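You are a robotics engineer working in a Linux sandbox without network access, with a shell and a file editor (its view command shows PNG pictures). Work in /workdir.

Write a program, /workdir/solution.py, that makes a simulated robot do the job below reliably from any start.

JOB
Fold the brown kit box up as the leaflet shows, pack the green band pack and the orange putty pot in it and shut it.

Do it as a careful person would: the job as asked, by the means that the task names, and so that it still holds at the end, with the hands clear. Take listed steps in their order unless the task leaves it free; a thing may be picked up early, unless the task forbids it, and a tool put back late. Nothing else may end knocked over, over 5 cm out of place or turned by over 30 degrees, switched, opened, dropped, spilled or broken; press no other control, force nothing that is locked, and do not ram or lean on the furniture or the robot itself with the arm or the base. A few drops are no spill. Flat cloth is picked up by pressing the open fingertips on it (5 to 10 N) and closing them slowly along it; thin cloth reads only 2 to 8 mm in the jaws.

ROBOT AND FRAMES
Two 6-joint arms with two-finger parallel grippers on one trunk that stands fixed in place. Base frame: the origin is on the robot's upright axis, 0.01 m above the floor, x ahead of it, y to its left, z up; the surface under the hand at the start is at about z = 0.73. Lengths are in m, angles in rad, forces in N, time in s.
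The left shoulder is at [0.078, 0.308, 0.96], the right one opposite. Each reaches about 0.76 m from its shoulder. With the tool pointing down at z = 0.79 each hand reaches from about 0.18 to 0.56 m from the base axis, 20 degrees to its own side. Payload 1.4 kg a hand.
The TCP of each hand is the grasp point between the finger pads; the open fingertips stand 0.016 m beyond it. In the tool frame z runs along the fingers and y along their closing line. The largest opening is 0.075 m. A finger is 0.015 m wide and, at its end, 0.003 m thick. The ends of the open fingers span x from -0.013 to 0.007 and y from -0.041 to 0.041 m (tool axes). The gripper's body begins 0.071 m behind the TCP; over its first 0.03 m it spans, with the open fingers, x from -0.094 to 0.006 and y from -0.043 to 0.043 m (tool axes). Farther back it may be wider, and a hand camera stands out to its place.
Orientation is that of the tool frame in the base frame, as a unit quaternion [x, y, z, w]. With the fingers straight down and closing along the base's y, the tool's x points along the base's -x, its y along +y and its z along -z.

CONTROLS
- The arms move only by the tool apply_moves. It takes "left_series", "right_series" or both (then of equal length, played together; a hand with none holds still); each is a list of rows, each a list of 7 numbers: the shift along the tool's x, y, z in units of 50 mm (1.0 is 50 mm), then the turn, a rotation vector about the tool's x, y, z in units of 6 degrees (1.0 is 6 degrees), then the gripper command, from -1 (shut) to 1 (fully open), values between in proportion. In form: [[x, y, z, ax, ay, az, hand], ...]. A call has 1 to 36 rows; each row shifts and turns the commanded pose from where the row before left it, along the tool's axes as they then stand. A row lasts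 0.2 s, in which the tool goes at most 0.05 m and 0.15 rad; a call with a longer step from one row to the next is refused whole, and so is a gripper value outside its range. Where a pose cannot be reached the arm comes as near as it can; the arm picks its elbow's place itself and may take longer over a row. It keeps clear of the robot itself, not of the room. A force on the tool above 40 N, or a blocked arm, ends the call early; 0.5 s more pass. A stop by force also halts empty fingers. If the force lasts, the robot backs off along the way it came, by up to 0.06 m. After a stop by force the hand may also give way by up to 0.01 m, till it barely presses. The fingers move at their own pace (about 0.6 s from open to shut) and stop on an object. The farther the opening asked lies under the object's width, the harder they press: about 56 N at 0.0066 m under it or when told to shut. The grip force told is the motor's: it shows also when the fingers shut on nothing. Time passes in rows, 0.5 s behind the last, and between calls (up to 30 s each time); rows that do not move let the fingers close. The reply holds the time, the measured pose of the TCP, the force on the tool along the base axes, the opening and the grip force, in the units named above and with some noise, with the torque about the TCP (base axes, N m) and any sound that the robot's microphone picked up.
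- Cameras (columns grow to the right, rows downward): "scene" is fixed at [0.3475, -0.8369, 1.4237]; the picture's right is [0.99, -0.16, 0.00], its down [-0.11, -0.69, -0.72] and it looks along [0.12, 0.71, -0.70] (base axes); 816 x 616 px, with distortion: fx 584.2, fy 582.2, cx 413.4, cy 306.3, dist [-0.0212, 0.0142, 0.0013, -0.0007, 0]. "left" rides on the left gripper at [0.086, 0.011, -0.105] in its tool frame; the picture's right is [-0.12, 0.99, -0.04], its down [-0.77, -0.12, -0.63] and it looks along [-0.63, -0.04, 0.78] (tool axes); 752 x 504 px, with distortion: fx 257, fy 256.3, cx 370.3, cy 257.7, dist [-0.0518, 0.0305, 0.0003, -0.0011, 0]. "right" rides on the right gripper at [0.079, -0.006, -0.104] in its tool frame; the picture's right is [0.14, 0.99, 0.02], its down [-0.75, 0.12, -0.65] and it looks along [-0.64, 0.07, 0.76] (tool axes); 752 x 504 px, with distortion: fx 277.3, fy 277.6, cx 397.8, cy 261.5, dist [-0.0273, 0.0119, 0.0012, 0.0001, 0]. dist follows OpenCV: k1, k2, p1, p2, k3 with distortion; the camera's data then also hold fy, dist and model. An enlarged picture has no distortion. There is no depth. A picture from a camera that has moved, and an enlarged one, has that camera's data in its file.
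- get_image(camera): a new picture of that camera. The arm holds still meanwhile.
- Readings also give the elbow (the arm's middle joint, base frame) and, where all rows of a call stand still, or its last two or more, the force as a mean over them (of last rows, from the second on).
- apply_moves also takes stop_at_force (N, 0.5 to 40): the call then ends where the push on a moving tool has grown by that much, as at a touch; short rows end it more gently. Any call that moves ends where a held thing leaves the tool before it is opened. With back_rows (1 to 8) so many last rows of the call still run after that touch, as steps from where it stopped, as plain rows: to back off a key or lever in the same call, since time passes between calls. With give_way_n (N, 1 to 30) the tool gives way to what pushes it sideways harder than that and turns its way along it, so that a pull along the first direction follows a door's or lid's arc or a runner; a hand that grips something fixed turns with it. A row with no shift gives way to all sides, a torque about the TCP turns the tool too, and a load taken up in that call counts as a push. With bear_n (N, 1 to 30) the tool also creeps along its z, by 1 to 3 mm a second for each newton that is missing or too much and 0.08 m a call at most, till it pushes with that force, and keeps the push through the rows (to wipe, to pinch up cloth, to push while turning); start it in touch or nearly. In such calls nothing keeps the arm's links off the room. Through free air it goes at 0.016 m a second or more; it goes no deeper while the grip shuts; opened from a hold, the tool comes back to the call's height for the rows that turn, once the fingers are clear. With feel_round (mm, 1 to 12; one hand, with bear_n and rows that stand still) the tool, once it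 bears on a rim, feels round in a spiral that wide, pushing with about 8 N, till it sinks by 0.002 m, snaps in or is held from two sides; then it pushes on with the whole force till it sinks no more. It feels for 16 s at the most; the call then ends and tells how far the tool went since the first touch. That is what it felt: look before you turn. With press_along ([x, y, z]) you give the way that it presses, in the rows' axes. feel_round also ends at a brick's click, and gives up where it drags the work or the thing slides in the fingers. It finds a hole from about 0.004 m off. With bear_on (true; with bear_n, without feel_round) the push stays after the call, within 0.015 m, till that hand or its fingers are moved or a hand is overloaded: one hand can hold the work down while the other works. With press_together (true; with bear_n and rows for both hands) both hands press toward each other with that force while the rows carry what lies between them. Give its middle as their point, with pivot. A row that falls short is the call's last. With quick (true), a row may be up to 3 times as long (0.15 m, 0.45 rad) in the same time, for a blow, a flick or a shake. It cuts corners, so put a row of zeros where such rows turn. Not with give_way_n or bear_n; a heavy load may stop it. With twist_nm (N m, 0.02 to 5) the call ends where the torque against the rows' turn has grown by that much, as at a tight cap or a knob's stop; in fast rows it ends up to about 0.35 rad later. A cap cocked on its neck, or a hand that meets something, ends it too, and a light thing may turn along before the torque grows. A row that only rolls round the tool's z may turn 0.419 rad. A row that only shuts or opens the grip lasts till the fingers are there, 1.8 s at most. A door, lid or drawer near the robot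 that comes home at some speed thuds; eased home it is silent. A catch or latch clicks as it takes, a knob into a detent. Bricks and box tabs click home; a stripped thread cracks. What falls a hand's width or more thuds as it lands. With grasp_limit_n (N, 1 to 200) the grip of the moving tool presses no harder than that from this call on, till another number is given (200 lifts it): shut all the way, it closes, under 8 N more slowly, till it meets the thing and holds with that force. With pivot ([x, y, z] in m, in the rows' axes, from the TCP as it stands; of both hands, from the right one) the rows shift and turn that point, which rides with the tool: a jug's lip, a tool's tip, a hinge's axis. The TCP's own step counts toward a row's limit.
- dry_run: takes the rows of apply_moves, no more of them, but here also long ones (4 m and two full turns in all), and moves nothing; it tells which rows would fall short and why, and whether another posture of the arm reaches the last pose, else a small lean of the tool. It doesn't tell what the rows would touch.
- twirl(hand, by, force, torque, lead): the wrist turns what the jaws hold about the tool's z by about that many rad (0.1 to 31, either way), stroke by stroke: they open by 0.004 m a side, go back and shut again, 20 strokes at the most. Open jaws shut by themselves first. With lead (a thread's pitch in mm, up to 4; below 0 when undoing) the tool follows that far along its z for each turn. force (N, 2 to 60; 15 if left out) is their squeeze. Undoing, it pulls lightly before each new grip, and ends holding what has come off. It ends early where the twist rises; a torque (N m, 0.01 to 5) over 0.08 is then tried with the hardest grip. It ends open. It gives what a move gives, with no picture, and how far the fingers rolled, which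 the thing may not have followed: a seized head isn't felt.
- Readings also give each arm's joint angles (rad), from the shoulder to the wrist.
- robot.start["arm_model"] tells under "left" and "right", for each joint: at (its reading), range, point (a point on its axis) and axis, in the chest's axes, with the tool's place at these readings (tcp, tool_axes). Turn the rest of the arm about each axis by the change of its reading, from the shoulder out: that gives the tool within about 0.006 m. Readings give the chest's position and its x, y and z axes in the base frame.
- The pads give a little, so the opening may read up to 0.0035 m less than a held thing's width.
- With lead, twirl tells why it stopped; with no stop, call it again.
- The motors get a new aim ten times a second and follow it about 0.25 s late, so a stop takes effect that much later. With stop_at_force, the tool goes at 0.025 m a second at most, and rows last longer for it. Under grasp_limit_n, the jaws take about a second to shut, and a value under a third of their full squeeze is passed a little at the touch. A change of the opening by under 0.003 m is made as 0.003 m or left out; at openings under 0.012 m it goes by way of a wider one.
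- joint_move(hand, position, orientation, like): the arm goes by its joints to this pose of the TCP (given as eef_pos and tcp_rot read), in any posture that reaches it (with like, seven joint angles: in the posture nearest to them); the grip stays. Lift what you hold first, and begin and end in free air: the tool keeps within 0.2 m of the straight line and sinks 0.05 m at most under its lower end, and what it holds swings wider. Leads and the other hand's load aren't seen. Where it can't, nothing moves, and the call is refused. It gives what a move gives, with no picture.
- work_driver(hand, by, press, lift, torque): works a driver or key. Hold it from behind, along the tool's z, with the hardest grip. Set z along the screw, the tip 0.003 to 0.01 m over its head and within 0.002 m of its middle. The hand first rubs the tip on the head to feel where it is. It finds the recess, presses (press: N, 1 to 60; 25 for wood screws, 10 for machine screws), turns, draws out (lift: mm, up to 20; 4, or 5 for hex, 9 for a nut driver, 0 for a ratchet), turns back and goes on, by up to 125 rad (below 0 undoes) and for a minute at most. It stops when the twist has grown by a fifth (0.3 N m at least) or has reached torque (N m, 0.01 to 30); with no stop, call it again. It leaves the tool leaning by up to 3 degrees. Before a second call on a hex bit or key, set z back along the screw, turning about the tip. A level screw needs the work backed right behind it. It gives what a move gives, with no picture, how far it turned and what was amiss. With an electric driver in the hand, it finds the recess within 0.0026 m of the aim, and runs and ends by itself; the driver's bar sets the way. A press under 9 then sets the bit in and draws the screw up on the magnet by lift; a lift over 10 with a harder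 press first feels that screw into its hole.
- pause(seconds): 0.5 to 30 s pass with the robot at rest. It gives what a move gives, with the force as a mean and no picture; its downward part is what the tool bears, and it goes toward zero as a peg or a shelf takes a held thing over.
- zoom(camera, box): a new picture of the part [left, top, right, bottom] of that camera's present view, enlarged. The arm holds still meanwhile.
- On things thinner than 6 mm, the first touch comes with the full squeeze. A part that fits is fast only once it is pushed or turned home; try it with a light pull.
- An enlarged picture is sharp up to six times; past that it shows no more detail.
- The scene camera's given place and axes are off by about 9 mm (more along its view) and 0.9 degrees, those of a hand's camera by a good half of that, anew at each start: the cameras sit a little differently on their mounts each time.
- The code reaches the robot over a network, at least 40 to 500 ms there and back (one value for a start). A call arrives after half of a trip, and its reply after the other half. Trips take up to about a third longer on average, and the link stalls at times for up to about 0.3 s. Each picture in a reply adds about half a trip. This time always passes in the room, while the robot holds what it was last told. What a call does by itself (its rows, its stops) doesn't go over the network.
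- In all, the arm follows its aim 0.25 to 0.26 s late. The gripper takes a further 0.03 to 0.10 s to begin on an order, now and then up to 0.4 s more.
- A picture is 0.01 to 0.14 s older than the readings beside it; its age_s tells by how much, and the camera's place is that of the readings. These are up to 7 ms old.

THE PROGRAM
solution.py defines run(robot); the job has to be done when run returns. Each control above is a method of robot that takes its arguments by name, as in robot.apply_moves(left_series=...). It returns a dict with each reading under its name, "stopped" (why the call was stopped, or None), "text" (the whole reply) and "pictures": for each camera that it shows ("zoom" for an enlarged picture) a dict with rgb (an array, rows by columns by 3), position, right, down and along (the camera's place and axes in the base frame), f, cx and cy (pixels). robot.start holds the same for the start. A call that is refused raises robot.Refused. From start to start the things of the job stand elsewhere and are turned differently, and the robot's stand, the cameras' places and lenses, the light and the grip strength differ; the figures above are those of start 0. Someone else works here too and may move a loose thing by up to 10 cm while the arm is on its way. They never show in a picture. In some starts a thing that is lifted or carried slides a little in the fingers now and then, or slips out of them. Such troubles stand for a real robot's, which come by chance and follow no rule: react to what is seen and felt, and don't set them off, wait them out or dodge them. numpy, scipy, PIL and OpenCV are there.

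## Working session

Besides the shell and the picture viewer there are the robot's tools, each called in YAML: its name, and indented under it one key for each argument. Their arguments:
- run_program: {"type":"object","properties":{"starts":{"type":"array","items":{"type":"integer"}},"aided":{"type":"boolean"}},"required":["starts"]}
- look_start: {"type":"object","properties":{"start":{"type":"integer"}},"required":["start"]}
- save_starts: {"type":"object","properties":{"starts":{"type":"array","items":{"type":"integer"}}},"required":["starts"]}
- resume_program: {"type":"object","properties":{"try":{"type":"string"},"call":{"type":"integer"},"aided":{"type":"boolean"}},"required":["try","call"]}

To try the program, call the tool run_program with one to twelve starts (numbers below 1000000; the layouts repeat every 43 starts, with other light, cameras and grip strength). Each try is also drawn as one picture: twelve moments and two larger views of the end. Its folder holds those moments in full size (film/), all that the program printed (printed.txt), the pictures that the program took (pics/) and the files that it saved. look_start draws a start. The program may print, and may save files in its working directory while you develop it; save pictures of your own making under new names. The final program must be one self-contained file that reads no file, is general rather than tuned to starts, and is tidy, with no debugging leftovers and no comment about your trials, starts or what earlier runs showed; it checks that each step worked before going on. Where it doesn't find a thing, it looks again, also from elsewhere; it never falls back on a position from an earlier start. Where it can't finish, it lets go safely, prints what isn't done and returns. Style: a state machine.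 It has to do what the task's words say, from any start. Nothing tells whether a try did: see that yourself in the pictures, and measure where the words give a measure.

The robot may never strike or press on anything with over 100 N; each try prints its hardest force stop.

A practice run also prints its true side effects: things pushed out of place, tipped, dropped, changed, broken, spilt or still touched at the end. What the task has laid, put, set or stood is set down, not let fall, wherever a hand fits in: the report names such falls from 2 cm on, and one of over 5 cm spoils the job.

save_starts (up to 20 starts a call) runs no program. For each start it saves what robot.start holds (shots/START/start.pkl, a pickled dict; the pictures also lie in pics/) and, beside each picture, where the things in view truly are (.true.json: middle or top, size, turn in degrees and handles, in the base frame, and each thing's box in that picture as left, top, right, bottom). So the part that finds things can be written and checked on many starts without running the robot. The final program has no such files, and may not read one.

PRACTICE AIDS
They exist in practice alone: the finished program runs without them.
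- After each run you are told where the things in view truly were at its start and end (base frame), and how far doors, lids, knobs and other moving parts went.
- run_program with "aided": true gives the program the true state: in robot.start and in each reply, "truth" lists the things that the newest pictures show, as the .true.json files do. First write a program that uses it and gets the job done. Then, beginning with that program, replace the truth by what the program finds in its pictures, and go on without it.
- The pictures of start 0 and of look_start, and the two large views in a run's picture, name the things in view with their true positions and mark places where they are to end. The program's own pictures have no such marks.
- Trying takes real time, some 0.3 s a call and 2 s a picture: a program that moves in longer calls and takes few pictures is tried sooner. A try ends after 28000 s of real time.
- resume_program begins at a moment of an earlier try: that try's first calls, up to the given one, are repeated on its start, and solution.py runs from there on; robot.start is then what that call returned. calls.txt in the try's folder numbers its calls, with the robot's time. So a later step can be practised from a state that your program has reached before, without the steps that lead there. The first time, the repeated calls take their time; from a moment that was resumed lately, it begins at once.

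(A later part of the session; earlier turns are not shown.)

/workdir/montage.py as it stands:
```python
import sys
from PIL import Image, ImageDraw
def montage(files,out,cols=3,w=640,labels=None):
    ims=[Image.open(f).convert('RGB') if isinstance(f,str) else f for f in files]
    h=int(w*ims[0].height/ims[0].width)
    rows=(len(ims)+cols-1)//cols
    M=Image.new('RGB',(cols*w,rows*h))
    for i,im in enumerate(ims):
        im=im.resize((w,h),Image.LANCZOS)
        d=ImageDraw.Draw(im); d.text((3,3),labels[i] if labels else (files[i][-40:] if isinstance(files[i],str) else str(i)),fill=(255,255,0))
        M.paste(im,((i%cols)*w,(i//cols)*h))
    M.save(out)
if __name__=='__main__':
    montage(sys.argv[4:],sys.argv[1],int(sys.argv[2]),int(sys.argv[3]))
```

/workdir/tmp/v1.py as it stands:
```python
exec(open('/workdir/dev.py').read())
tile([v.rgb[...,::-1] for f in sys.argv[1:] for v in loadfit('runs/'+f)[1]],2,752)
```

View /workdir/tmp/m.png

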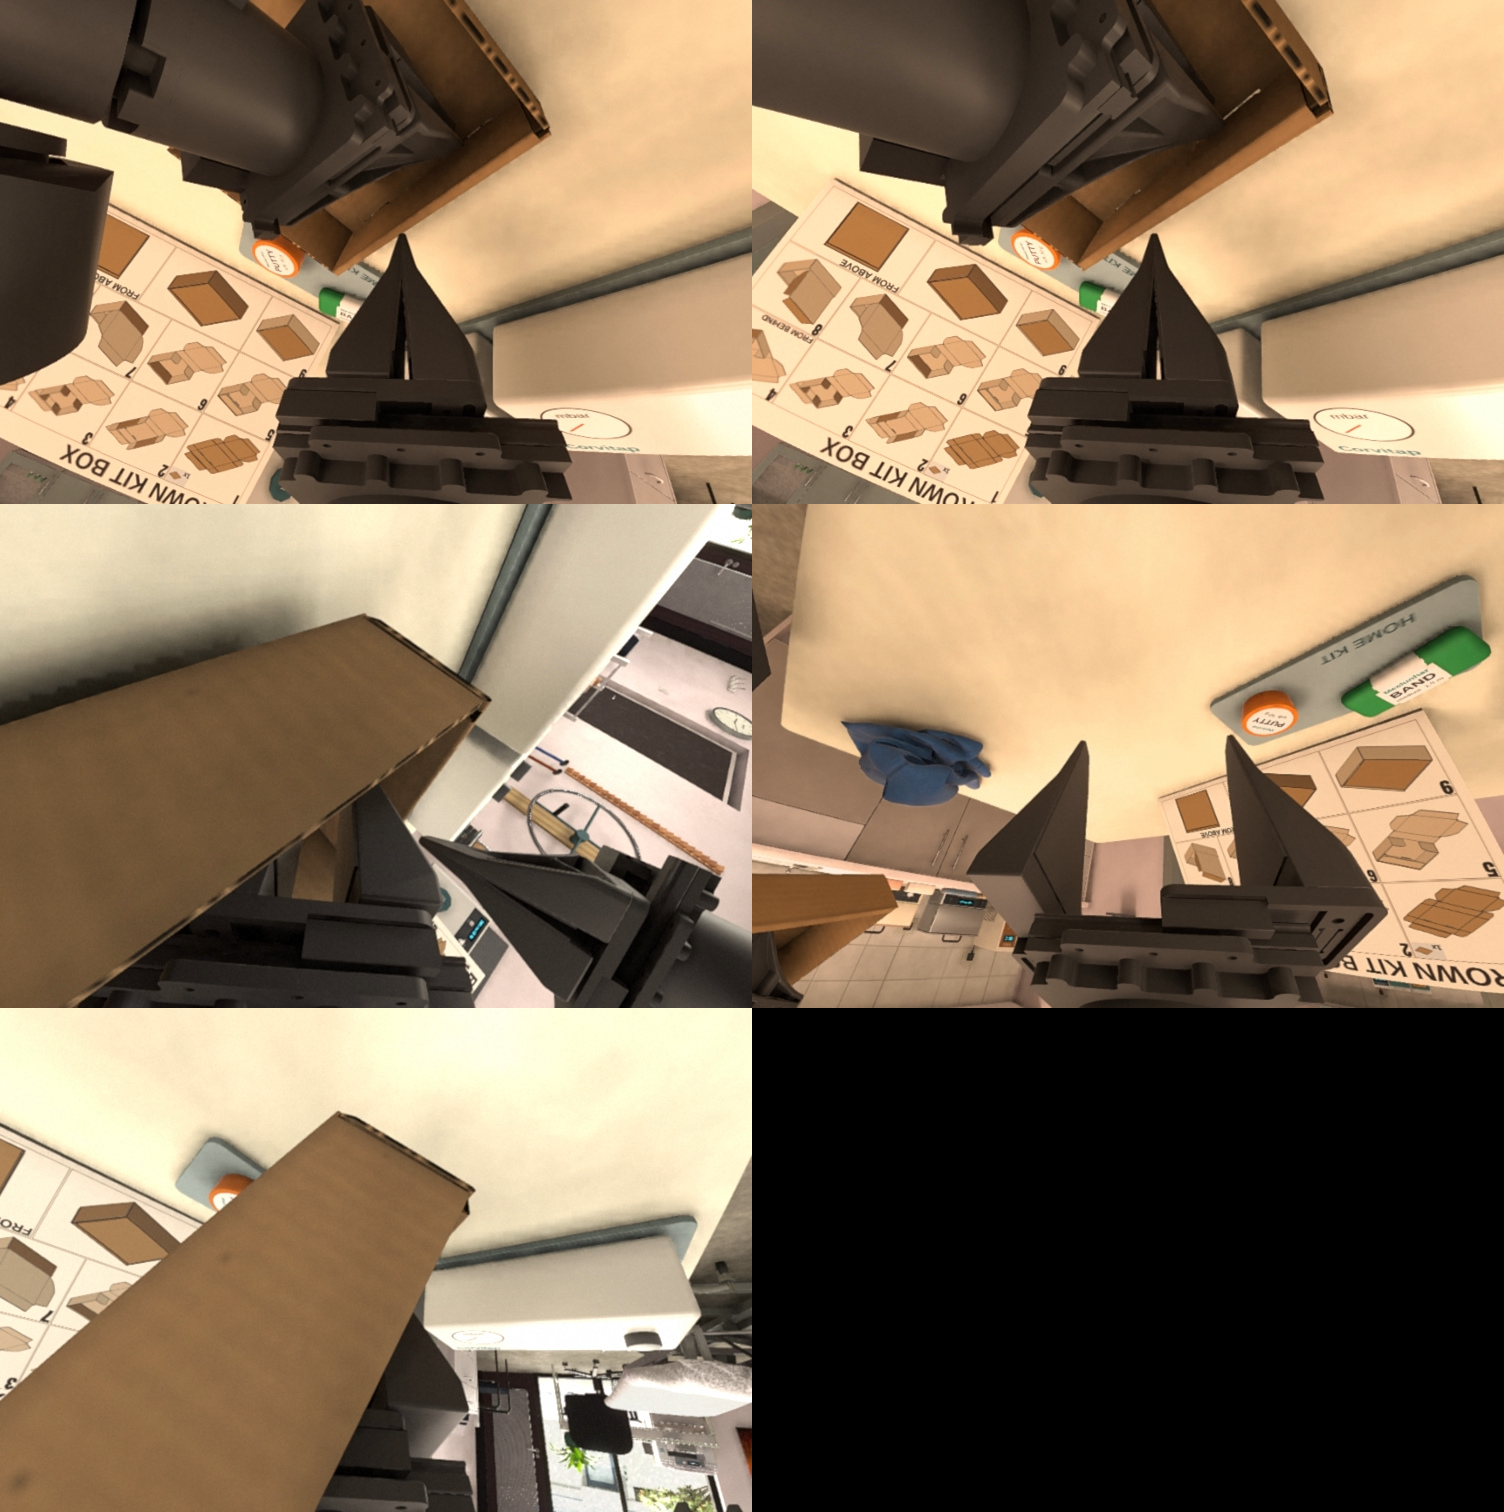

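```bash
cd /workdir && rm -f tmp/m.png; python3 montage.py tmp/m.png 2 816 runs/095_start97/film/08* runs/095_start97/film/09* runs/095_start97/film/10* runs/095_start97/film/11*; grep -n "def hand_parts" -B12 -A32 src/*.py | cut -c1-190; grep -n "^class Hold" -A48 src/g_strokes.py
```

```text
src/a_geom.py-155-
src/a_geom.py-156-def within_reach(hand, pose):
src/a_geom.py-157-    joints, stretch = solve_joints(hand, pose)
src/a_geom.py-158-    allowed = np.clip(joints, JOINT_LOW + 0.02, JOINT_HIGH - 0.02)
src/a_geom.py-159-    return pose if stretch > 0 and (allowed == joints).all() else forward(hand, allowed)
src/a_geom.py-160-
src/a_geom.py-161-
src/a_geom.py-162-def block(xs, ys, zs):
src/a_geom.py-163-    return np.array([(x, y, z) for x in xs for y in ys for z in zs], float)
src/a_geom.py-164-
src/a_geom.py-165-
src/a_geom.py-166-@functools.lru_cache(200)
src/a_geom.py:167:def hand_parts(gap):
src/a_geom.py-168-    """Convex pieces of a hand in its tool frame: the fingers from their tips, body and camera."""
src/a_geom.py-169-    levels = [(16, -4, 3), (-9, -27, 7.5), (-33, -50, 17), (-54, -92, 22), (-63, -92, 22)]
src/a_geom.py-170-    parts = [np.vstack([block((back, 7), (0, sign * thick), (z,)) * MM + sign * gap / 2 * Y
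src/a_geom.py-171-                        for z, back, thick in pair])
src/a_geom.py-172-             for pair in zip(levels, levels[1:]) for sign in (-1, 1)]
src/a_geom.py-173-    parts.append(block((-94, 7), (-45, 45), (-63, -88)) * MM)
src/a_geom.py-174-    for first in (0, 45):
src/a_geom.py-175-        parts.append(np.array([heading(a) * 30 + (-44, 0, z)
src/a_geom.py-176-                               for a in range(first, 360, 90) for z in (-88, -195)]) * MM)
src/a_geom.py-177-    parts.append(block((-20, 80), (-12, 12), (-112, -126)) * MM)
src/a_geom.py-178-    parts.append(np.array([(x, y, z) for y in (-22, 22) for x, z in
src/a_geom.py-179-                           ((70, -116), (91, -95), (112, -116), (91, -137))]) * MM)
src/a_geom.py-180-    return np.array(parts)
src/a_geom.py-181-
src/a_geom.py-182-
src/a_geom.py-183-LINK_PARTS = [(1, block((-15, 55), (-35, 35), (20, 300)) * MM),
src/a_geom.py-184-              (2, block((-15, 90), (-45, 45), (230, 355)) * MM),
src/a_geom.py-185-              (2, block((60, 295), (-30, 30), (295, 353)) * MM),
src/a_geom.py-186-              (3, block((237, 345), (-35, 35), (296, 375)) * MM),
src/a_geom.py-187-              (3, block((309, 369), (-30, 30), (355, 415)) * MM)]
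src/a_geom.py-188-LINK_MASSES = [(1, 1.5, (0.02, 0, 0.13)), (2, 1.0, (0.14, 0, 0.32)), (3, 0.47, (0.32, 0, 0.38)),
src/a_geom.py-189-               (4, 0.4, (0.34, 0, 0.33)), (5, 0.6, (0.42, 0, 0.32))]
src/a_geom.py-190-
src/a_geom.py-191-
src/a_geom.py-192-def arm_parts(hand, pose, gap, joints=None):
src/a_geom.py-193-    links = link_frames(hand, solve_joints(hand, pose)[0] if joints is None else joints)
src/a_geom.py-194-    return np.concatenate([apply(pose, hand_parts(gap)), [apply(links[i], p) for i, p in LINK_PARTS]])
src/a_geom.py-195-
src/a_geom.py-196-
src/a_geom.py-197-def weight_torques(hand, joints):
src/a_geom.py-198-    links = link_frames(hand, joints)
src/a_geom.py-199-    points, axes = joint_lines(links)
44:class Hold(Plan):
45-    """Shut fingers that press flat card onto the table."""
46-
47-    height, gap, rise = HALF_CARD, SHUT, 0.03
48-
49-    def __init__(self, hand, force, folds, x, y, yaw, lean_x, lean_y):
50-        self.folds = folds
51-        rot = spin((-lean_y, lean_x, 0), 1) @ attitude(yaw)
52-        self.hand, self.force, self.spot, self.tip = hand, force, np.array([x, y, 0]), lowest_tip(rot)
53-        self.local = tip_pose(self.spot + self.height * Z, rot, self.tip)
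54-        self.cost = (5 + (lean_x ** 2 + lean_y ** 2) / 160) * MM
55-
56-    def __repr__(self):
57-        return f"Hold {self.hand} {(self.spot[:2]*1000).round()} lean {np.degrees(-self.local[:2,2]).round()} x {self.local[:2,0]}"
58-
59-    def hover(self, box):
60-        return shifted(box @ self.local, self.rise * Z), self.gap
61-
62-    def stands(self, box):
63-        yield box @ self.local, self.gap, (), pressing(self.hand, box @ self.local, -self.force * Z, self.tip)
64-        yield *self.hover(box), ()
65-        if self.folds:
66-            yield box @ self.local, SHUT, self.folds
67-
68-
69-class Pin(Hold):
70-    """Parted fingers, leaning away from a cloth, slide off the flap, gather the cloth and press it onto the table."""
71-
72-    gap, rise, touching = 0.06, 0.05, ("cloth",)
73-
74-    def __init__(self, start, length, *attitude):
75-        super().__init__("right", 10, (), *start, *attitude)
76-        self.length = length
77-
78-    def stands(self, box):
79-        return [*super().stands(box), (box @ shifted(self.local, -self.length * Y), self.gap, ())]
80-
81-
82-class Peer(Plan):
83-    """An open hand that shows its camera a target from above."""
84-
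85-    def __init__(self, hand, target, turn, sway, height, back, lean, higher):
86-        way = unit((target - SHOULDER[hand]) * [1, 1, 0])
87-        bearing = bearing_of(way)
88-        rot = spin(way, sway) @ attitude(bearing + turn, bearing + 180, lean)
89-        self.hand, self.pose = hand, tip_pose(target - way * back + (height + higher) * Z, rot)
90-        self.cost = (abs(back) + higher) / 10 + abs(lean) * 0.1 * MM
91-
92-    def __repr__(self):
```

View /workdir/tmp/m.png

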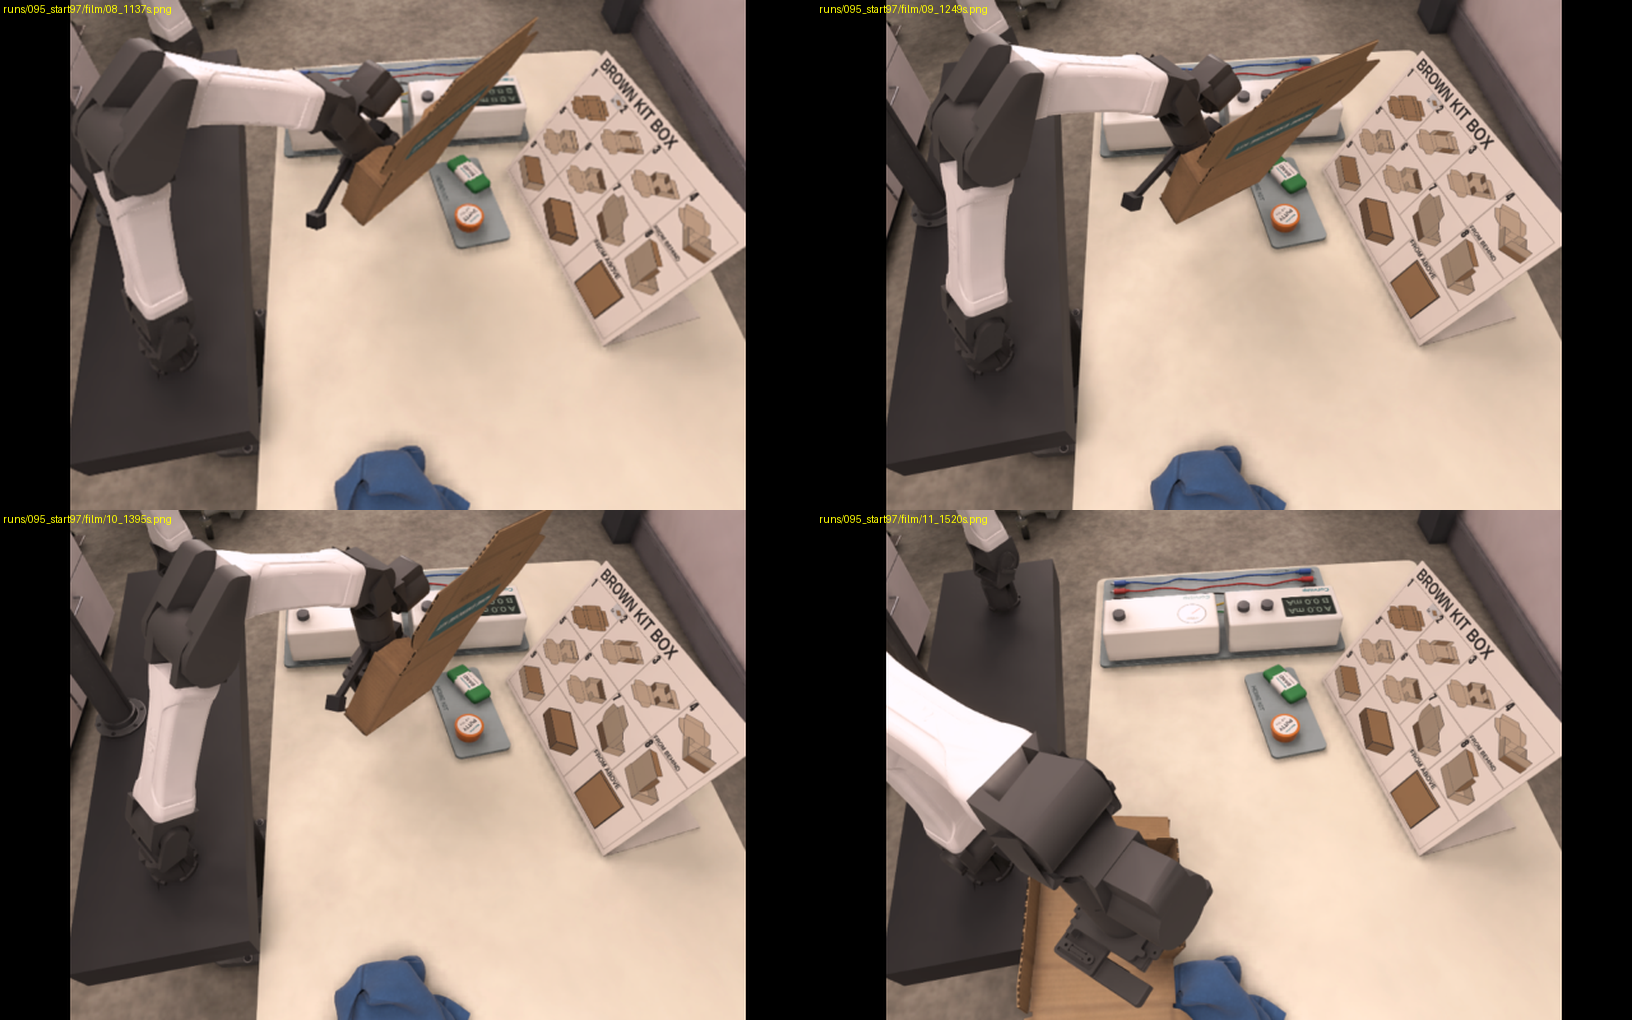

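```bash
cd /workdir && cat dev.py; cat exp/harness.py; grep -n "Chock\|Hold right" runs/095_start97/log.txt | cut -c1-250 | tail -5; sed -n 538,548p runs/095_start97/calls.txt | cut -c1-400
```

```text
import glob,pickle,sys,json,time,os
for f in sorted(glob.glob('/workdir/src/[a-z]_*.py')): exec(compile(open(f).read(),f,'exec'))
np.set_printoptions(precision=2,suppress=True,linewidth=200)
def dbg(view,scale=1):
    im=view.rgb[...,::-1].copy();sk,miss,top,met=view.debug
    for p,f,m in zip(sk.pixels,sk.free,met):
        cv2.circle(im,tuple(int(round(x*16)) for x in p),20,((0,255,0) if f else (255,255,0)) if m else ((0,0,255) if f else (255,0,255)),-1,cv2.LINE_AA,4)
    return im
def tile(ims,cols=3,w=600,out='/workdir/tmp/m.png'):
    h=max(int(i.shape[0]*w/i.shape[1]) for i in ims);rows=(len(ims)+cols-1)//cols;M=np.zeros((rows*h,cols*w,3),'u1')
    for k,i in enumerate(ims):
        i=cv2.resize(i,(w,int(i.shape[0]*w/i.shape[1])),interpolation=cv2.INTER_AREA);M[k//cols*h:k//cols*h+i.shape[0],k%cols*w:k%cols*w+w]=i
    cv2.imwrite(out,M)
def vset(d):
    v=View.__new__(View);d=dict(d);v.rgb=cv2.imdecode(d.pop('jpg'),1);v.hidden=cv2.imdecode(d.pop('hid'),0);v.__dict__.update(d);v.smooth=cv2.GaussianBlur(v.rgb.astype(np.float32),(0,0),0.8)+8;return v
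def loadfit(f):
    d=pickle.load(open(f,'rb'));b=Belief.__new__(Belief);b.__dict__.update(d['belief']);return b,[vset(v) for v in d['views']],d
class _U(pickle.Unpickler):
    def persistent_load(s,p): return None if p[0]=='robot' else vset(p[1]) if p[0]=='view' else globals()[p[1]]
def loadck(f): return _U(open(f,'rb')).load()[0]
log=print
_h=open('/workdir/exp/harness.py').read();exec(_h[_h.index('def upgrade'):_h.index('_restore=')])
_lf=loadfit
def loadfit(f):
    b,v,d=_lf(f);return upgrade(b),v,d


import pickle, os, time, traceback, copy, base64
np.set_printoptions(precision=1,suppress=True,linewidth=200)
VERB=1;SHOW=None
_log=open('log.txt','w');_N=[0];_T={}
def log(*a): print(f'#{_N[0]}',*a,file=_log,flush=True)
_NAMES={'right side':'near','left side':'far','back wall':'back','front wall':'front','wall top':'rim','inner wall':'inner','lid':'lid','lid flap':'flap','right lid wing':'near wing','left lid wing':'far wing','right back ear':'near back ear','left back ear':'far back ear','right front ear':'near front ear','left front ear':'far front ear','brown kit box':'B'}
def _short(n): return ''.join(w[0] for w in n.split()) if ' ' in n else n
_S={}
def _new(n,v):
    if abs(_S.get(n,0)-v)>2: _S[n]=v;return True
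def _truth(r):
    T={}
    for t in r.get('truth') or []:
        n=t['name'].replace('brown kit box ','');T[_NAMES.get(n,n)]=t
    return T
_call=Rig.call
def call(self,control,**a):
    r=_call(self,control,**a);_N[0]+=1
    if control in('get_image','zoom'): _T.update(_truth(r))
    elif control!='dry_run':
        ex=[l for l in r['text'].split('\n') if not l.startswith(('stops so','left_','right_','time_s','chest','left joints','right joints'))]
        if ex or r['stopped']: log('TEXT',r['stopped'],ex)
    return r
Rig.call=call
def where(self,*hands):
    Bi=inverse(self.belief.box)
    for h in hands: log(f't{self.reply["time_s"]}',h,'tip',apply(Bi@self.pose(h),TIP)*1000,'lag',Bi[:3,:3]@self.lag(h)*1000,'F',Bi[:3,:3]@self.reply[h+'_ft_force'],'gap',round(self.gap(h)*1000,1),self.reply[h+'_gripper_force'],'tilt',np.degrees((Bi@self.pose(h))[:2,2]*-1))
Rig.where=where
def _vget(self):
    d={k:v for k,v in self.__dict__.items() if k not in('smooth','debug','rgb','hidden','contrast')}
    d['jpg']=cv2.imencode('.jpg',self.rgb,[cv2.IMWRITE_JPEG_QUALITY,96,cv2.IMWRITE_JPEG_SAMPLING_FACTOR,cv2.IMWRITE_JPEG_SAMPLING_FACTOR_444])[1];d['hid']=cv2.imencode('.png',self.hidden)[1];return d
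def _vset(d):
    v=View.__new__(View);d=dict(d);v.rgb=cv2.imdecode(d.pop('jpg'),1);v.hidden=cv2.imdecode(d.pop('hid'),0);v.__dict__.update(d);v.smooth=cv2.GaussianBlur(v.rgb.astype(np.float32),(0,0),0.8)+8;return v
def report(belief,views,folds,share,found):
    pickle.dump(dict(belief=copy.deepcopy(belief.__dict__),views=[_vget(v) for v in views],truth=dict(_T),folds=folds),open(f'fit{_N[0]:03d}.pkl','wb'))
    A=found.angles
    s=' '.join(f"{_short(n)}={A[n]:.0f}"+(f"~{found.doubt(n):.0f}" if found.doubt(n)>3 else '')+(f"/{_T[n]['now']:.0f}" if n in _T else '') for n in HINGES if n in folds or n in _T and abs(A[n]-_T[n]['now'])>4)
    b=_T.get('B')
    log('fit',''.join(v.name[0] for v in views),f'{share:.2f}',(found.box[:2,3]*1000).round(0),f'{found.yaw:.0f}',*(['d',((found.box[:3,3]-b['centre'])*1000).round(0),round((found.yaw-b['yaw'])%360-180),f"tilt{b['tilt']}" if b['tilt'] else ''] if b else []),s,*_moved())
    _T.clear()
def _moved():
    t=_T.get('blue shorts')
    if t:
        c=np.array(t['centre'][:2])*1000;_S.setdefault('sh0',c)
        if np.abs(c-_S.setdefault('sh',c)).max()>4: _S['sh']=c;yield f"SHORTS {c-_S['sh0']}"
def report_item(item,pose,share):
    t=_T.get(item.name)
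    if pose is not None: log('item',item.name[:5],round(share,2),(pose[:3,3]*1000).round(),round(bearing_of(pose[:3,0])),*([np.array(t['centre'])*1000,t['yaw'],t.get('tilt')] if t else []))
def checkpoint(g,state):
    g.state=state and state.__name__;g.__dict__.pop('survey',0);save(g,g.state)
    if g.state==globals().get('UNTIL',0): raise SystemExit
class _P(pickle.Pickler):
    def persistent_id(s,o):
        if o is _ROBOT[0]: return ('robot',)
        if isinstance(o,View): return ('view',_vget(o))
        if isinstance(o,type) and globals().get(o.__name__) is o and o.__module__==__name__: return ('cls',o.__name__)
class _U(pickle.Unpickler):
    def persistent_load(s,p): return _ROBOT[0] if p[0]=='robot' else _vset(p[1]) if p[0]=='view' else globals()[p[1]]
_ROBOT=[None]
def save(obj,tag=''):
    with open(f'ck{_N[0]:03d}.pkl','wb') as f: _P(f).dump((obj,_N[0]))
    log('CK',tag,f't{obj.reply["time_s"]:.0f}')
def restore(robot,path):
    _ROBOT[0]=robot;obj,_N[0]=_U(open('/workdir/runs/'+path,'rb')).load();return obj
def run(robot):
    _ROBOT[0]=robot
    try: main(robot)
    except SystemExit: pass
    except Exception: log(traceback.format_exc())
def main(robot):
    if 'FAKE' in globals() or not CK: g=Job(robot)
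    else:
        g=restore(robot,CK);g.call('pause',seconds=.5);g.survey=getattr(g,g.state)
    g.run()
def ang(g,*cams):
    if not VERB: return
    for c in cams: g.call('get_image',camera=c)
    s=' '.join(f"{_short(n)}={_T[n]['now']:.1f}" for n in HINGES if n in _T and _new(n,_T[n]['now']));_T.clear();log(f't{g.reply["time_s"]}',s)
def fine(g,cam,*names):
    g.call('get_image',camera=cam);log('A',*(f"{_short(n)}={_T[n]['now']:.0f}" for n in names or FRONT+('near','far') if n in _T));_T.clear()
_REH=[0];_ri=Rehearsal.__init__
def _rinit(*a):
    _REH[0]=1
    try: _ri(*a)
    finally: _REH[0]=0
Rehearsal.__init__=_rinit
def log_team(teams):
    if not _REH[0] or 'FAKE' in globals() and teams and teams[0].room<0: log('rehearsed' if _REH[0] else 'roomiest', *(teams and (round(teams[0].room * 1000, 1), round(teams[0].cost * 1000), *teams[0].plans, *[why(o) for o in teams[0].options if teams[0].room < 0])))
def why(o):
    out=[]
    for k,(sp,pose,gap,an,*c) in enumerate(o.family[2](o.plan)):
        r=sp.rooms(pose,gap,an).min();i,j=np.unravel_index(sp.last.argmin(),sp.last.shape);q,m=sp.reach(pose);m=m.min();mc=min([sp.reach(x)[1].min()+.004 for x in c]+[1])
        if min(r,mc)<.003: out.append(f"{k}:{min(r,mc)*1000:.0f} "+('cmd' if mc<r else f'q{np.degrees(q).round()}' if m<=r else f"p{i}-{(list(PANELS)+list('P0123456789abcdefghijklmnopqrstuvwxyz'*9))[j]}" if sp.last.min()<=r else 'table'))
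    return out
def upgrade(b):
    if 'left play' not in b.part:
        n=len(b.mean);b.mean=np.r_[b.mean,np.zeros(12)];c=np.zeros((n+12,)*2);c[:n,:n]=b.cov;c[n:,n:]=np.eye(12)*1e-8;b.cov=c
        b.part['left play']=n+np.arange(6);b.part['right play']=n+6+np.arange(6)
    return b
_restore=restore
def restore(*a):
    g=_restore(*a);upgrade(g.belief);return g
218:#338 planned Roll left inner at25 f1 p-6 g0 Hold right [  6. -65.] lean [-9. -2.] x [-0.5  0.9]
293:#421 planned Unroll left inner at-12 f1 p-6 g0 Hold right [ -3. -65.] lean [ -2. -32.] x [-0.3 -0.8]
304:#441 planned Hoist left front at-7 f1 p-0 g75 Hold right [ -6. -65.] lean [-18. -19.] x [-0.9  0.1]
326:#470 planned Clasp left inner at3 f1 p-3 g30 Hold right [-50.  50.] lean [-13. -40.] x [-1.   0.2]
327:#470 planned Roll left inner at3 f1 p-3 g0 Hold right [  -0. -144.] lean [ 0. -1.] x [-1.   0.1]
538 1082.7 s apply_moves
539 1082.8 s get_image
540 1083.1 s dry_run
541 1084.4 s apply_moves
542 1084.6 s dry_run
543 1086.0 s apply_moves
544 1086.2 s dry_run
545 1088.1 s apply_moves
546 1088.2 s dry_run
547 1089.5 s apply_moves
548 1091.8 s apply_moves
```

```bash
cd /workdir && cat src/f_rig.py src/e_room.py
```

```text
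# ----------------------------------------------------------------------------
# Moving and looking
# ----------------------------------------------------------------------------

OPEN, SHUT = 0.075, 0.0
GUARD = 22
OTHER = {"left": "right", "right": "left"}


class Rig:
    """Drives the robot in true base-frame poses, and keeps the belief up to date."""

    def __init__(self, robot):
        self.robot = robot
        self.reply = robot.start
        self.belief = Belief(robot.start)
        self.scene = View("scene", robot.start["pictures"]["scene"])
        self.command = {hand: self.read(hand) for hand in HANDS}
        self.opening = {hand: self.gap(hand) for hand in HANDS}
        self.adrift = set()
        self.clicked = False
        self.locked = ()
        self.obstacles = {}
        self.hold = None
        self.expected = {}

    def call(self, control, **arguments):
        reply = getattr(self.robot, control)(**arguments)
        if "left_eef_pos" in reply:
            self.reply = reply
            self.clicked |= bool(re.search("heard:.*click", reply["text"]))
        return reply

    def read(self, hand):
        return frame(Rotation.from_quat(self.reply[hand + "_tcp_rot"]).as_matrix(),
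                     self.reply[hand + "_eef_pos"])

    def gap(self, hand):
        return self.reply[hand + "_finger_gap"]

    def pose(self, hand):
        return self.belief.true_pose(hand, self.read(hand))

    def aim(self, hand):
        return self.belief.true_pose(hand, self.command[hand])

    def lag(self, hand):
        """How far the fingertips are from where they are told to be."""
        return apply(self.read(hand), TIP) - apply(self.command[hand], TIP)

    def rows(self, goals, step):
        """Cuts goals into rows: the goal's number, and for each hand its read pose and opening."""
        now, rows = {hand: (self.command[hand], self.opening[hand]) for hand in goals[0]}, []
        for number, goal in enumerate(goals):
            ends, count = dict(now), 1
            for hand, end in goal.items():
                pose, opening = now[hand]
                if np.isscalar(end):
                    now[hand] = ends[hand] = pose, end
                    continue
                end, wanted = end if isinstance(end, tuple) else (end, opening)
                ends[hand] = within_reach(hand, self.belief.read_pose(hand, end)), wanted
                way = inverse(pose) @ ends[hand][0]
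                turn = np.linalg.norm(rotvec(way[:3, :3])) / min(0.145, 12 * step)
                count = max(count, int(max(np.linalg.norm(way[:3, 3]) / step, turn,
                                           abs(wanted - opening) / step)) + 1)
            for share in np.arange(1, count + 1) / count:
                rows.append((number, {hand: (blend(pose, ends[hand][0], share), opening + (ends[hand][1] - opening) * share)
                                      for hand, (pose, opening) in now.items()}))
            now = ends
        return rows

    def series(self, rows):
        """Rows as the robot takes them: for each hand, the steps from its present command on."""
        series, now = collections.defaultdict(list), dict(self.command)
        for _, row in rows:
            for hand, (pose, opening) in row.items():
                way, now[hand] = inverse(now[hand]) @ pose, pose
                grip = np.clip(2 * opening / OPEN - 1, -1, 1)
                series[hand + "_series"].append(np.r_[way[:3, 3] / 0.05, np.degrees(rotvec(way[:3, :3])) / 6, grip].tolist())
        return series

    def would_meet(self, goals, step):
        """Whether the robot would cut this move short to keep clear of itself."""
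        return "would meet" in self.robot.dry_run(**self.series(self.rows(goals, step)[:36]))["text"]

    def move_together(self, goals, step=0.045, **options):
        """Takes the hands through goals; each gives a hand a pose, an opening, or both."""
        rows = self.rows(goals, step)
        for first in range(0, len(rows), 36):
            reply = self.call("apply_moves", **self.series(rows[first:first + 36]), **options)
            for hand, end in rows[:first + 36][-1][1].items():
                self.command[hand], self.opening[hand] = end
            if reply["stopped"] or "out of reach" in reply["text"]:
                for hand in HANDS if reply["stopped"] else goals[0]:
                    self.command[hand] = self.read(hand)
                    self.adrift.add(hand)
                released = re.search(r"row (\d+).*left the tool", reply["text"])
                if not released:
                    raise Trouble("a move was cut short")
                number, row = rows[:first + int(released[1])][-1]
                self.opening.update({hand: opening for hand, (_, opening) in row.items()})
                self.move_together(goals[number:], step, **options)
                return

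    def move(self, hand, path, step=0.045, **options):
        self.move_together([{hand: goal} for goal in path], step, **options)

    @property
    def table(self):
        return self.belief.box[2, 3] - HALF_CARD

    def space(self, hand, touching=(), alone=False, box=None):
        """The space for an arm: beside the other one as it stands, or alone."""
        other = OTHER[hand]
        pieces = [(block(*PLATFORM), 10 * MM),
                  *((piece, (-1, -0.025) if name[0] in touching else 0) for name, piece in self.obstacles.items())]
        if not alone:
            pieces += zip(arm_parts(other, self.pose(other), self.gap(other)), 2 * PADDING)
        offsets = solve_joints(hand, self.read(hand))[0] - solve_joints(hand, self.pose(hand))[0]
        return Space(hand, offsets, self.belief.box if box is None else box, self.belief.angles, pieces, touching)

    def travel(self, hand, goal, gap):
        if np.linalg.norm((self.aim(hand) - goal) * (0.1, 0.1, 0.1, 1)) > 0.08:
            self.belief.loosen_arm(hand)
        route = self.space(hand).route(self.aim(hand), goal, gap)
        self.opening[hand] = gap
        self.move(hand, route, grasp_limit_n=200)
        self.anchor(hand)

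    def anchor(self, hand):
        """A stop leaves the commanded pose only roughly known; a move by the joints, in free air, sets it anew."""
        if hand in self.adrift:
            pose = self.command[hand]
            with contextlib.suppress(self.robot.Refused):
                if not self.call("joint_move", hand=hand, position=pose[:3, 3].tolist(),
                                 orientation=Rotation.from_matrix(pose[:3, :3]).as_quat().tolist(),
                                 like=list(self.reply[hand + "_joint angles"]))["stopped"]:
                    self.adrift.remove(hand)

    def park(self, hand):
        goal = forward(hand, PARKED[hand])
        if np.abs(self.aim(hand) - goal).max() > 0.02:
            self.travel(hand, goal, self.opening[hand])

    def settle(self, hand, pose, step=0.015):
        """Goes to a pose in free air and makes up for the arm's lag; gives the amount made up."""
        self.move(hand, [pose], step, stop_at_force=GUARD)
        trim = -0.7 * np.clip(self.lag(hand), -4 * MM, 4 * MM)
        self.move(hand, [shifted(pose, trim)], step)
        return trim

    def bearing(self, hand):
        return self.reply[hand + "_ft_force"][2]

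    def land(self, hand, pose):
        """Lowers the fingertips at this pose till they touch; gives the command that just takes them there."""
        trim = self.settle(hand, shifted(pose, 6 * MM * Z)) * [1, 1, 0]
        free = np.clip(self.lag(hand)[2], 2 * MM, 5 * MM)
        for depth in np.arange(1, 19, 1.7) * MM:
            self.move(hand, [shifted(pose, trim - depth * Z)], 0.004)
            lag = self.lag(hand)[2]
            if self.bearing(hand) > (6 if lag > 3 * MM else 8) or lag > free + 6 * MM:
                self.where(hand)
                return shifted(pose, trim + (apply(self.pose(hand), TIP) - apply(pose, TIP)) * Z)
        raise Trouble("the fingertips met nothing")

    def felt_height(self, hand, tip, height, tolerance=7 * MM):
        """Takes in that this point of the tool touches at this height in the box's frame."""
        point = apply(self.pose(hand), tip)
        slopes = np.r_[Z, np.cross(point, Z)] @ self.belief.tool_slopes(hand, self.read(hand))
        slopes[self.belief.part["box"]] -= np.r_[Z, np.cross(point - self.belief.box[:3, 3], Z)]
        miss = height - apply(inverse(self.belief.box), point)[2] - 0.07 * MM * self.bearing(hand)
        log('felt', round(miss * 1000, 1))
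        if abs(miss) > tolerance:
            raise Trouble("the fingertips came down on something else")
        self.belief.measure(slopes, miss, 0.4 * MM)

    def picture(self, name):
        """A hand camera's picture, or the scene camera's enlarged round the box; arms masked."""
        if name == "scene":
            frames = panel_frames(self.belief.angles)
            corners = np.vstack([apply(frames[n], panel.outline) for n, panel in PANELS.items()])
            camera = self.belief.camera(self.scene)[0]
            pixels = self.scene.pixels(apply(inverse(camera) @ self.belief.box, corners))
            low = np.clip(pixels.min(0) - 35, 0, self.scene.size - 60)
            high = np.clip(pixels.max(0) + 35, 60, self.scene.size)
            reply = self.call("zoom", camera=name, box=[int(v) for v in (*low, *high)])
            view = View(name, reply["pictures"]["zoom"])
        else:
            view = View(name, self.call("get_image", camera=name)["pictures"][name])
        self.mask_robot(view)
        return view

    def mask_robot(self, view):
        parts = [block(*PLATFORM)]
        for hand in HANDS:
            links, own = self.belief.links(hand, self.read(hand)), hand_parts(self.gap(hand))
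            parts += [apply(self.pose(hand), p) for p in (own[:-2] if hand == view.name else own)]
            parts += [apply(links[index], p) for index, p in LINK_PARTS]
        to_camera = inverse(self.belief.camera(view)[0])
        view.hide([apply(to_camera, part) for part in parts])

    def overview(self):
        view = View("scene", self.call("get_image", camera="scene")["pictures"]["scene"])
        self.mask_robot(view)
        return view

    def look(self, *names):
        """Brings the belief up to date, with the folds that the last stroke is expected to have left."""
        self.take_in([self.picture(name) for name in names], self.expected)

    def take_in(self, views, folds, upset=False):
        """Fits the box to these views; where it is not as believed, doubts the arms, its place and its folds in turn."""
        angles = self.belief.angles
        raised = [name for name in HINGES if name not in self.locked and max(angles[name], angles.get(PANELS[name].parent, 0)) > 5]
        unsure = [name for name in HINGES if self.belief.doubt(name) > 8 and name not in folds]
        for name in raised if folds else ():
            self.belief.expect(name, angles[name], max(self.belief.doubt(name), 2.5))
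        best = search_folds(self.belief, views, folds)
        if best.share < 0.7:
            bent = copy.deepcopy(self.belief)
            for hand in {view.name for view in views} & {*HANDS}:
                bent.loosen_arm(hand, 3.5)
            fit = search_folds(bent, views, folds)
            best = fit if fit.share > best.share + 0.08 and fit.found > best.found else best
        if best.share < 0.6:
            moved = copy.deepcopy(self.belief)
            locate_box(moved, [*views, self.overview()], np.arange(-48, 49, 4), folds)
            best = max(best, search_folds(moved, views, folds), key=lambda fit: fit.score)
        best = search_knocks(best, views, unsure + (raised if best.share < 0.6 or upset else []))
        report(self.belief, views, folds, best.share, best.belief)
        if best.share < 0.45:
            raise Unseen("the box does not look as expected")
        self.belief.mean, self.belief.cov, self.expected = best.belief.mean, best.belief.cov, {}


# ----------------------------------------------------------------------------
# Room to move
# ----------------------------------------------------------------------------

DIRECTIONS = np.array([heading(137.5 * i) * np.sqrt(1 - z * z) + z * Z
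                       for i, z in enumerate(np.linspace(0.005, 0.995, 90))] + [X, Y, Z])
AMPLE, ENOUGH, TIGHT, HOPELESS = 20 * MM, 3 * MM, -4.5 * MM, -60 * MM
PADDING = np.repeat([7 * MM, 14 * MM], [len(hand_parts(0.0)), len(LINK_PARTS)])
MOST_STRAIN = 0.12
FINGER_PARTS = 6
ASIDE = [heading(bearing) * distance for distance in (0.04, 0.08, 0.13) for bearing in range(0, 360, 45)]
CHANCE = np.random.default_rng(0)


class Trouble(Exception):
    """A step did not work."""


class NoRoom(Trouble):
    """A step cannot be made where things now stand."""


class Unseen(Trouble):
    """The pictures do not show what they should."""


def extents(parts, directions):
    along = parts.transpose(1, 0, 2).astype(np.float32) @ directions
    return along.min(0), along.max(0)


def distances(these, those):
    """The gaps between two sets of convex pieces that are given by their extents."""
    return np.maximum(these[0][:, None] - those[1], those[0] - these[1][:, None]).max(2)


class Space:
    """What one arm has to keep clear of: the box, and convex pieces with the distances to be kept."""

    def __init__(self, hand, offsets, box, angles, pieces, touching):
        self.hand, self.offsets, self.box, self.angles, self.touching = hand, offsets, box, angles, touching
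        faces = [unit(np.cross(piece[1] - piece[0], Z)) for piece, _ in pieces if np.ptp(piece[:, :2]) > 1]
        self.directions = np.vstack([DIRECTIONS, box[:3, :2].T, *faces]).T.astype(np.float32)
        self.pieces = np.concatenate([extents(piece[None], self.directions) for piece, _ in pieces], 1)
        self.needs = np.array([np.broadcast_to(need, 2) for _, need in pieces]).T
        self.load = np.zeros((0, 8, 3))
        self.folded = functools.lru_cache(50)(self.fold)

    def fold(self, changes):
        """The extents of all pieces with the box so folded, and the distances that each arm part keeps."""
        frames = panel_frames({**self.angles, **dict(changes)})
        slabs = np.array([apply(self.box @ frames[name], panel.slab) for name, panel in PANELS.items()])
        fingers = [-1 if name in self.touching or pose[2, 2] > 0.99 > 100 * pose[2, 3] else 5 * MM
                   for name, pose in frames.items()]
        needs = np.c_[[fingers, [4 * MM] * len(PANELS)], self.needs]
        others = len(hand_parts(0.0)) + len(LINK_PARTS) + len(self.load) - FINGER_PARTS
        return (np.concatenate([extents(slabs, self.directions), self.pieces], 1),
                np.repeat(needs, (FINGER_PARTS, others), 0))

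    def reach(self, pose):
        """The joints for a pose, and their margins to the limits, counted like distances."""
        joints, stretch = solve_joints(self.hand, pose)
        both = np.array([joints, joints + self.offsets])
        margins = np.minimum(both - JOINT_LOW, JOINT_HIGH - both).min(0)
        return joints, np.append(margins * 0.1, stretch) - 5 * MM

    def rooms(self, pose, gap, angles=()):
        """The spare distances of the arm at this pose: to its limits, to the table and to each piece."""
        joints, margins = self.reach(pose)
        parts = np.concatenate([arm_parts(self.hand, pose, round(gap, 3), joints), apply(pose, self.load)])
        pieces, needs = self.folded(tuple(dict(angles).items()))
        self.last = distances(extents(parts, self.directions), pieces) - needs
        return np.r_[margins, parts[4:, :, 2].min() - self.box[2, 3] - 6 * MM, self.last.min(0)]

    def room(self, pose, gap):
        return self.rooms(pose, gap).min()

    def sweep(self, corners):
        """The poses along straight lines in joint space."""
        for a, b in zip(corners, corners[1:]):
            count = int(np.abs((b - a) * [3, 3, 2, 1.5, 1.5, 1]).max() / 0.13) + 1
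            for share in np.arange(1, count + 1) / count:
                yield forward(self.hand, a + (b - a) * share)

    def route(self, start, goal, gap):
        """Poses that lead through free air from start to goal."""
        def joints(pose):
            return solve_joints(self.hand, pose)[0]

        ends = joints(start), joints(goal)
        if self.room(goal, gap) < 3 * TIGHT:
            raise Trouble("the %s hand's way is barred" % self.hand)
        ends_room = [min(self.room(pose, gap), 10 * MM) - 3 * MM for pose in (start, goal)]

        def shortfall(pose):
            return min(10 * MM, *(room + 0.1 * np.linalg.norm(pose[:3, 3] - end[:3, 3])
                                  for room, end in zip(ends_room, (start, goal)))) - self.room(pose, gap)

        def detours():
            yield []
            for height in (0.03, 0.06, 0.1, 0.15):
                over = [joints(shifted(pose, height * Z)) for pose in (start, goal)]
                yield from (over[:1], over[1:], over)
            for way, height in itertools.product(ASIDE, (0.02, 0.06, 0.12)):
                out, back = ([joints(shifted(pose, way + up * Z)) for up in (0, height)] for pose in (start, goal))
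                yield from (back[::-1], out, out + back[::-1])
            for spread in np.linspace(0.1, 0.6, 400):
                share = CHANCE.random()
                yield [end + (PARKED[self.hand] - end) * share * CHANCE.random(6) + CHANCE.normal(0, spread / 2, 6)
                       for end in ends]

        for detour in detours():
            corners = [ends[0], *detour, ends[1]]
            if all(shortfall(pose) <= 0 for pose in self.sweep(corners)):
                return list(self.sweep(corners))[:-1] + [goal]
        raise Trouble("the %s arm finds no free way" % self.hand)


PARKED = {"left": np.array([0.7, -0.05, 0.2, 1.2, 0.0, 0.0]),
          "right": np.array([-0.7, -0.05, 0.2, 1.2, 0.0, 0.0])}


class Option:
    """One way to use a hand: a plan that is made from numbers between bounds, and the room that it has.

    The plan's stands are the space, pose, opening and folds at which it needs room, and any command
    that goes beyond the pose.
    """

    def __init__(self, family, shares):
        make, bounds, stands = self.family = family
        self.shares = np.clip(shares, 0, 1)
        self.plan = make(*(low + share * (high - low) for (low, high), share in zip(bounds, self.shares)))
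        self.poses, rooms = list(self.plan.poses), [self.plan.spare]
        for space, pose, gap, angles, *commands in stands(self.plan):
            rooms.append(space.rooms(pose, gap, angles))
            for command in commands:
                strain = np.linalg.norm((command - pose)[:3, 3])
                rooms.append(np.append(space.reach(command)[1] + 4 * MM, (MOST_STRAIN - strain) / 3))
            self.poses += [(p, round(gap, 3)) for p in (pose, *commands)]
        self.rooms = np.concatenate(rooms)

    def extents(self):
        parts = np.concatenate([arm_parts(self.plan.hand, *pose) for pose in self.poses])
        low, high = extents(parts, DIRECTIONS.T.astype(np.float32))
        padding = np.tile(PADDING.astype(np.float32), len(self.poses))[:, None]
        return low - padding, high + padding


class Team:
    """An option for one hand, or one for each hand."""

    def __init__(self, options, pair_cost=None):
        self.options, self.pair_cost = options, pair_cost
        self.plans = [option.plan for option in options]
        self.shares = np.concatenate([option.shares for option in options])
        rooms, costs = [option.rooms for option in options], [plan.cost for plan in self.plans]
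        if len(options) == 2:
            apart = distances(*(option.extents for option in options)).min(1)
            rooms.append(apart.reshape(len(options[0].poses), -1).min(1))
            costs.append(pair_cost(*self.plans) if pair_cost else 0)
        rooms = np.concatenate(rooms)
        self.room = rooms.min()
        self.misfit = np.r_[0.08 * np.maximum(1 - rooms / AMPLE, 0) ** 2, np.sqrt(np.add(costs, MM))]
        self.cost = self.misfit @ self.misfit

    def changed(self, change):
        changes = np.split(change, [len(self.options[0].shares)])
        return Team([Option(option.family, option.shares + part) if part.any() else option
                     for option, part in zip(self.options, changes)], self.pair_cost)

    def improved(self, steps):
        """The team after some damped Gauss-Newton steps."""
        if not steps or not len(self.shares):
            return self
        nudges = np.where(self.shares < 0.5, 0.01, -0.01)
        slopes = np.array([self.changed(nudge).misfit - self.misfit for nudge in np.diag(nudges)]).T / nudges
        slopes[:, (self.shares % 1 == 0) & (self.misfit @ slopes * nudges > 0)] = 0
        for damping in (1, 8, 60, 400):
            normal = slopes.T @ slopes + damping * self.cost * np.eye(len(nudges))
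            better = self.changed(-np.linalg.solve(normal, self.misfit @ slopes))
            if better.cost < 0.99 * self.cost:
                return better.improved(steps - 1)
        return self


def cheapest(teams, count):
    return sorted(teams, key=lambda team: team.cost)[:count]


def best_teams(firsts, seconds=(), pair_cost=None):
    """Searches families of options, for one hand or for two, for the most room at the least cost."""
    def draw(families, count, kept, steps):
        for family in families:
            drawn = CHANCE.normal(0.5, 0.3, (count if family[1] else 1, len(family[1])))
            for team in cheapest([Team([Option(family, shares)]) for shares in drawn], kept):
                if team.room > HOPELESS:
                    yield team.improved(steps)

    teams = [team for team in draw(firsts, 14, 2, 2) if team.room > HOPELESS / 3]
    if teams and seconds:
        teams = [Team(first.options + second.options, pair_cost) for second in draw(seconds, 120, 12, 1)
                 for first in teams if first.plans[0].hand != second.plans[0].hand]
    for kept, steps in ((10, 1), (4, 3), (2, 10)):
        teams = [team.improved(steps) for team in cheapest(teams, kept)]
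    return teams


def roomiest(*search):
    """The room of the best team, and its plans."""
    teams = []
    for earlier in range(3):
        teams = cheapest(teams + best_teams(*search), 1)
        if teams and teams[0].room > ENOUGH - earlier * 2.5 * MM:
            break
    log_team(teams)
    return (teams[0].room, teams[0].plans) if teams else (HOPELESS, None)
```

```bash
cd /workdir && cat src/b_box.py | sed -n 1,76p; rm -f tmp/m.png; python3 tmp/v1.py 095_start97/fit559.pkl 095_start97/fit575.pkl 095_start97/fit598.pkl
```

```text
# ----------------------------------------------------------------------------
# The box: origin in the middle of its floor, y to the front wall, x to the far side
# ----------------------------------------------------------------------------

HALF_CARD = 1.5 * MM


class Panel:
    """A stiff panel of the blank: its hinge and its outline, in mm, as the blank lies flat."""

    def __init__(self, parent, hinge, outward, outline):
        self.parent = parent
        self.outward = np.asarray(outward, float)
        self.hinge = self.outward * hinge * MM
        self.axis = np.cross(self.outward, Z)
        points = np.array([(x, y, 0.0) for x, y in outline]) * MM
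        area = np.cross(points, np.roll(points, -1, 0))[:, 2].sum()
        self.outline = points if area > 0 else points[::-1]
        self.length = ((points - self.hinge) @ self.outward).max()
        self.slab = block(*zip(points.min(0) - HALF_CARD * Z, points.max(0) + HALF_CARD * Z))
        self.hinge = self.hinge + self.axis * (self.slab.mean(0) @ self.axis)
        self.pivot = pivot(self.hinge, self.axis)

    def spot(self, out, along=0.0, up=0.0):
        """The point so far out from the hinge's middle, along the hinge and above the card's middle."""
        return self.hinge + out * self.outward + along * self.axis + up * Z


def make_panels():
    def mirrored(half):
        return half + [(-x, y) for x, y in half[::-1]]

    def flipped(points, sx, sy=1):
        return [(sx * x, sy * y) for x, y in points]

    side = [(91.5, -78), (143.2, -78), (143.2, 78), (91.5, 78)]
    ear = [(94.6, 78), (141.5, 78), (141.5, 117), (131.4, 137), (94.6, 137)]
    wing = [(87.2, -140.7), (93.3, -140.9), (103.5, -147.5), (116, -161), (124.6, -174.7),
            (132.5, -190), (132.5, -263.5), (87.2, -281.5)]
    panels = {
        "floor": Panel(None, 0, Y, mirrored([(91.5, -81.5), (91.5, 81.5)])),
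        "front": Panel("floor", 81.5, Y, mirrored([(91.3, 81.5), (91.3, 134.5)])),
        "rim": Panel("front", 134.5, Y, mirrored([(87.6, 134.5), (87.6, 141.4)])),
        "inner": Panel("rim", 141.4, Y, mirrored([(87.6, 141.4), (84.5, 189.8)])),
        "back": Panel("floor", 81.5, -Y, mirrored([(91.3, -81.5), (91.3, -134.6)])),
        "lid": Panel("back", 134.6, -Y, mirrored([(87.2, -134.6), (87.2, -287.3)])),
        "flap": Panel("lid", 287.3, -Y, mirrored([(83.3, -287.3), (71.3, -333)])),
    }
    for name, sx in (("near", -1), ("far", 1)):
        panels[name] = Panel("floor", 91.5, sx * X, flipped(side, sx))
        panels[name + " front ear"] = Panel(name, 78, Y, flipped(ear, sx))
        panels[name + " back ear"] = Panel(name, 78, -Y, flipped(ear, sx, -1))
        panels[name + " wing"] = Panel("lid", 87.2, sx * X, flipped(wing, sx))
    return panels


PANELS = make_panels()
HINGES = [name for name in PANELS if name != "floor"]


def panel_frame(name, angles):
    """The move from a panel's place in the flat blank to its folded place."""
    if name == "floor":
        return IDENTITY
    panel = PANELS[name]
    return panel_frame(panel.parent, angles) @ turned(panel.pivot, math.radians(angles.get(name, 0.0)))


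def panel_frames(angles):
    return {name: panel_frame(name, angles) for name in PANELS}


def outlines(angles):
    return [apply(pose, PANELS[name].outline) for name, pose in panel_frames(angles).items()]
```

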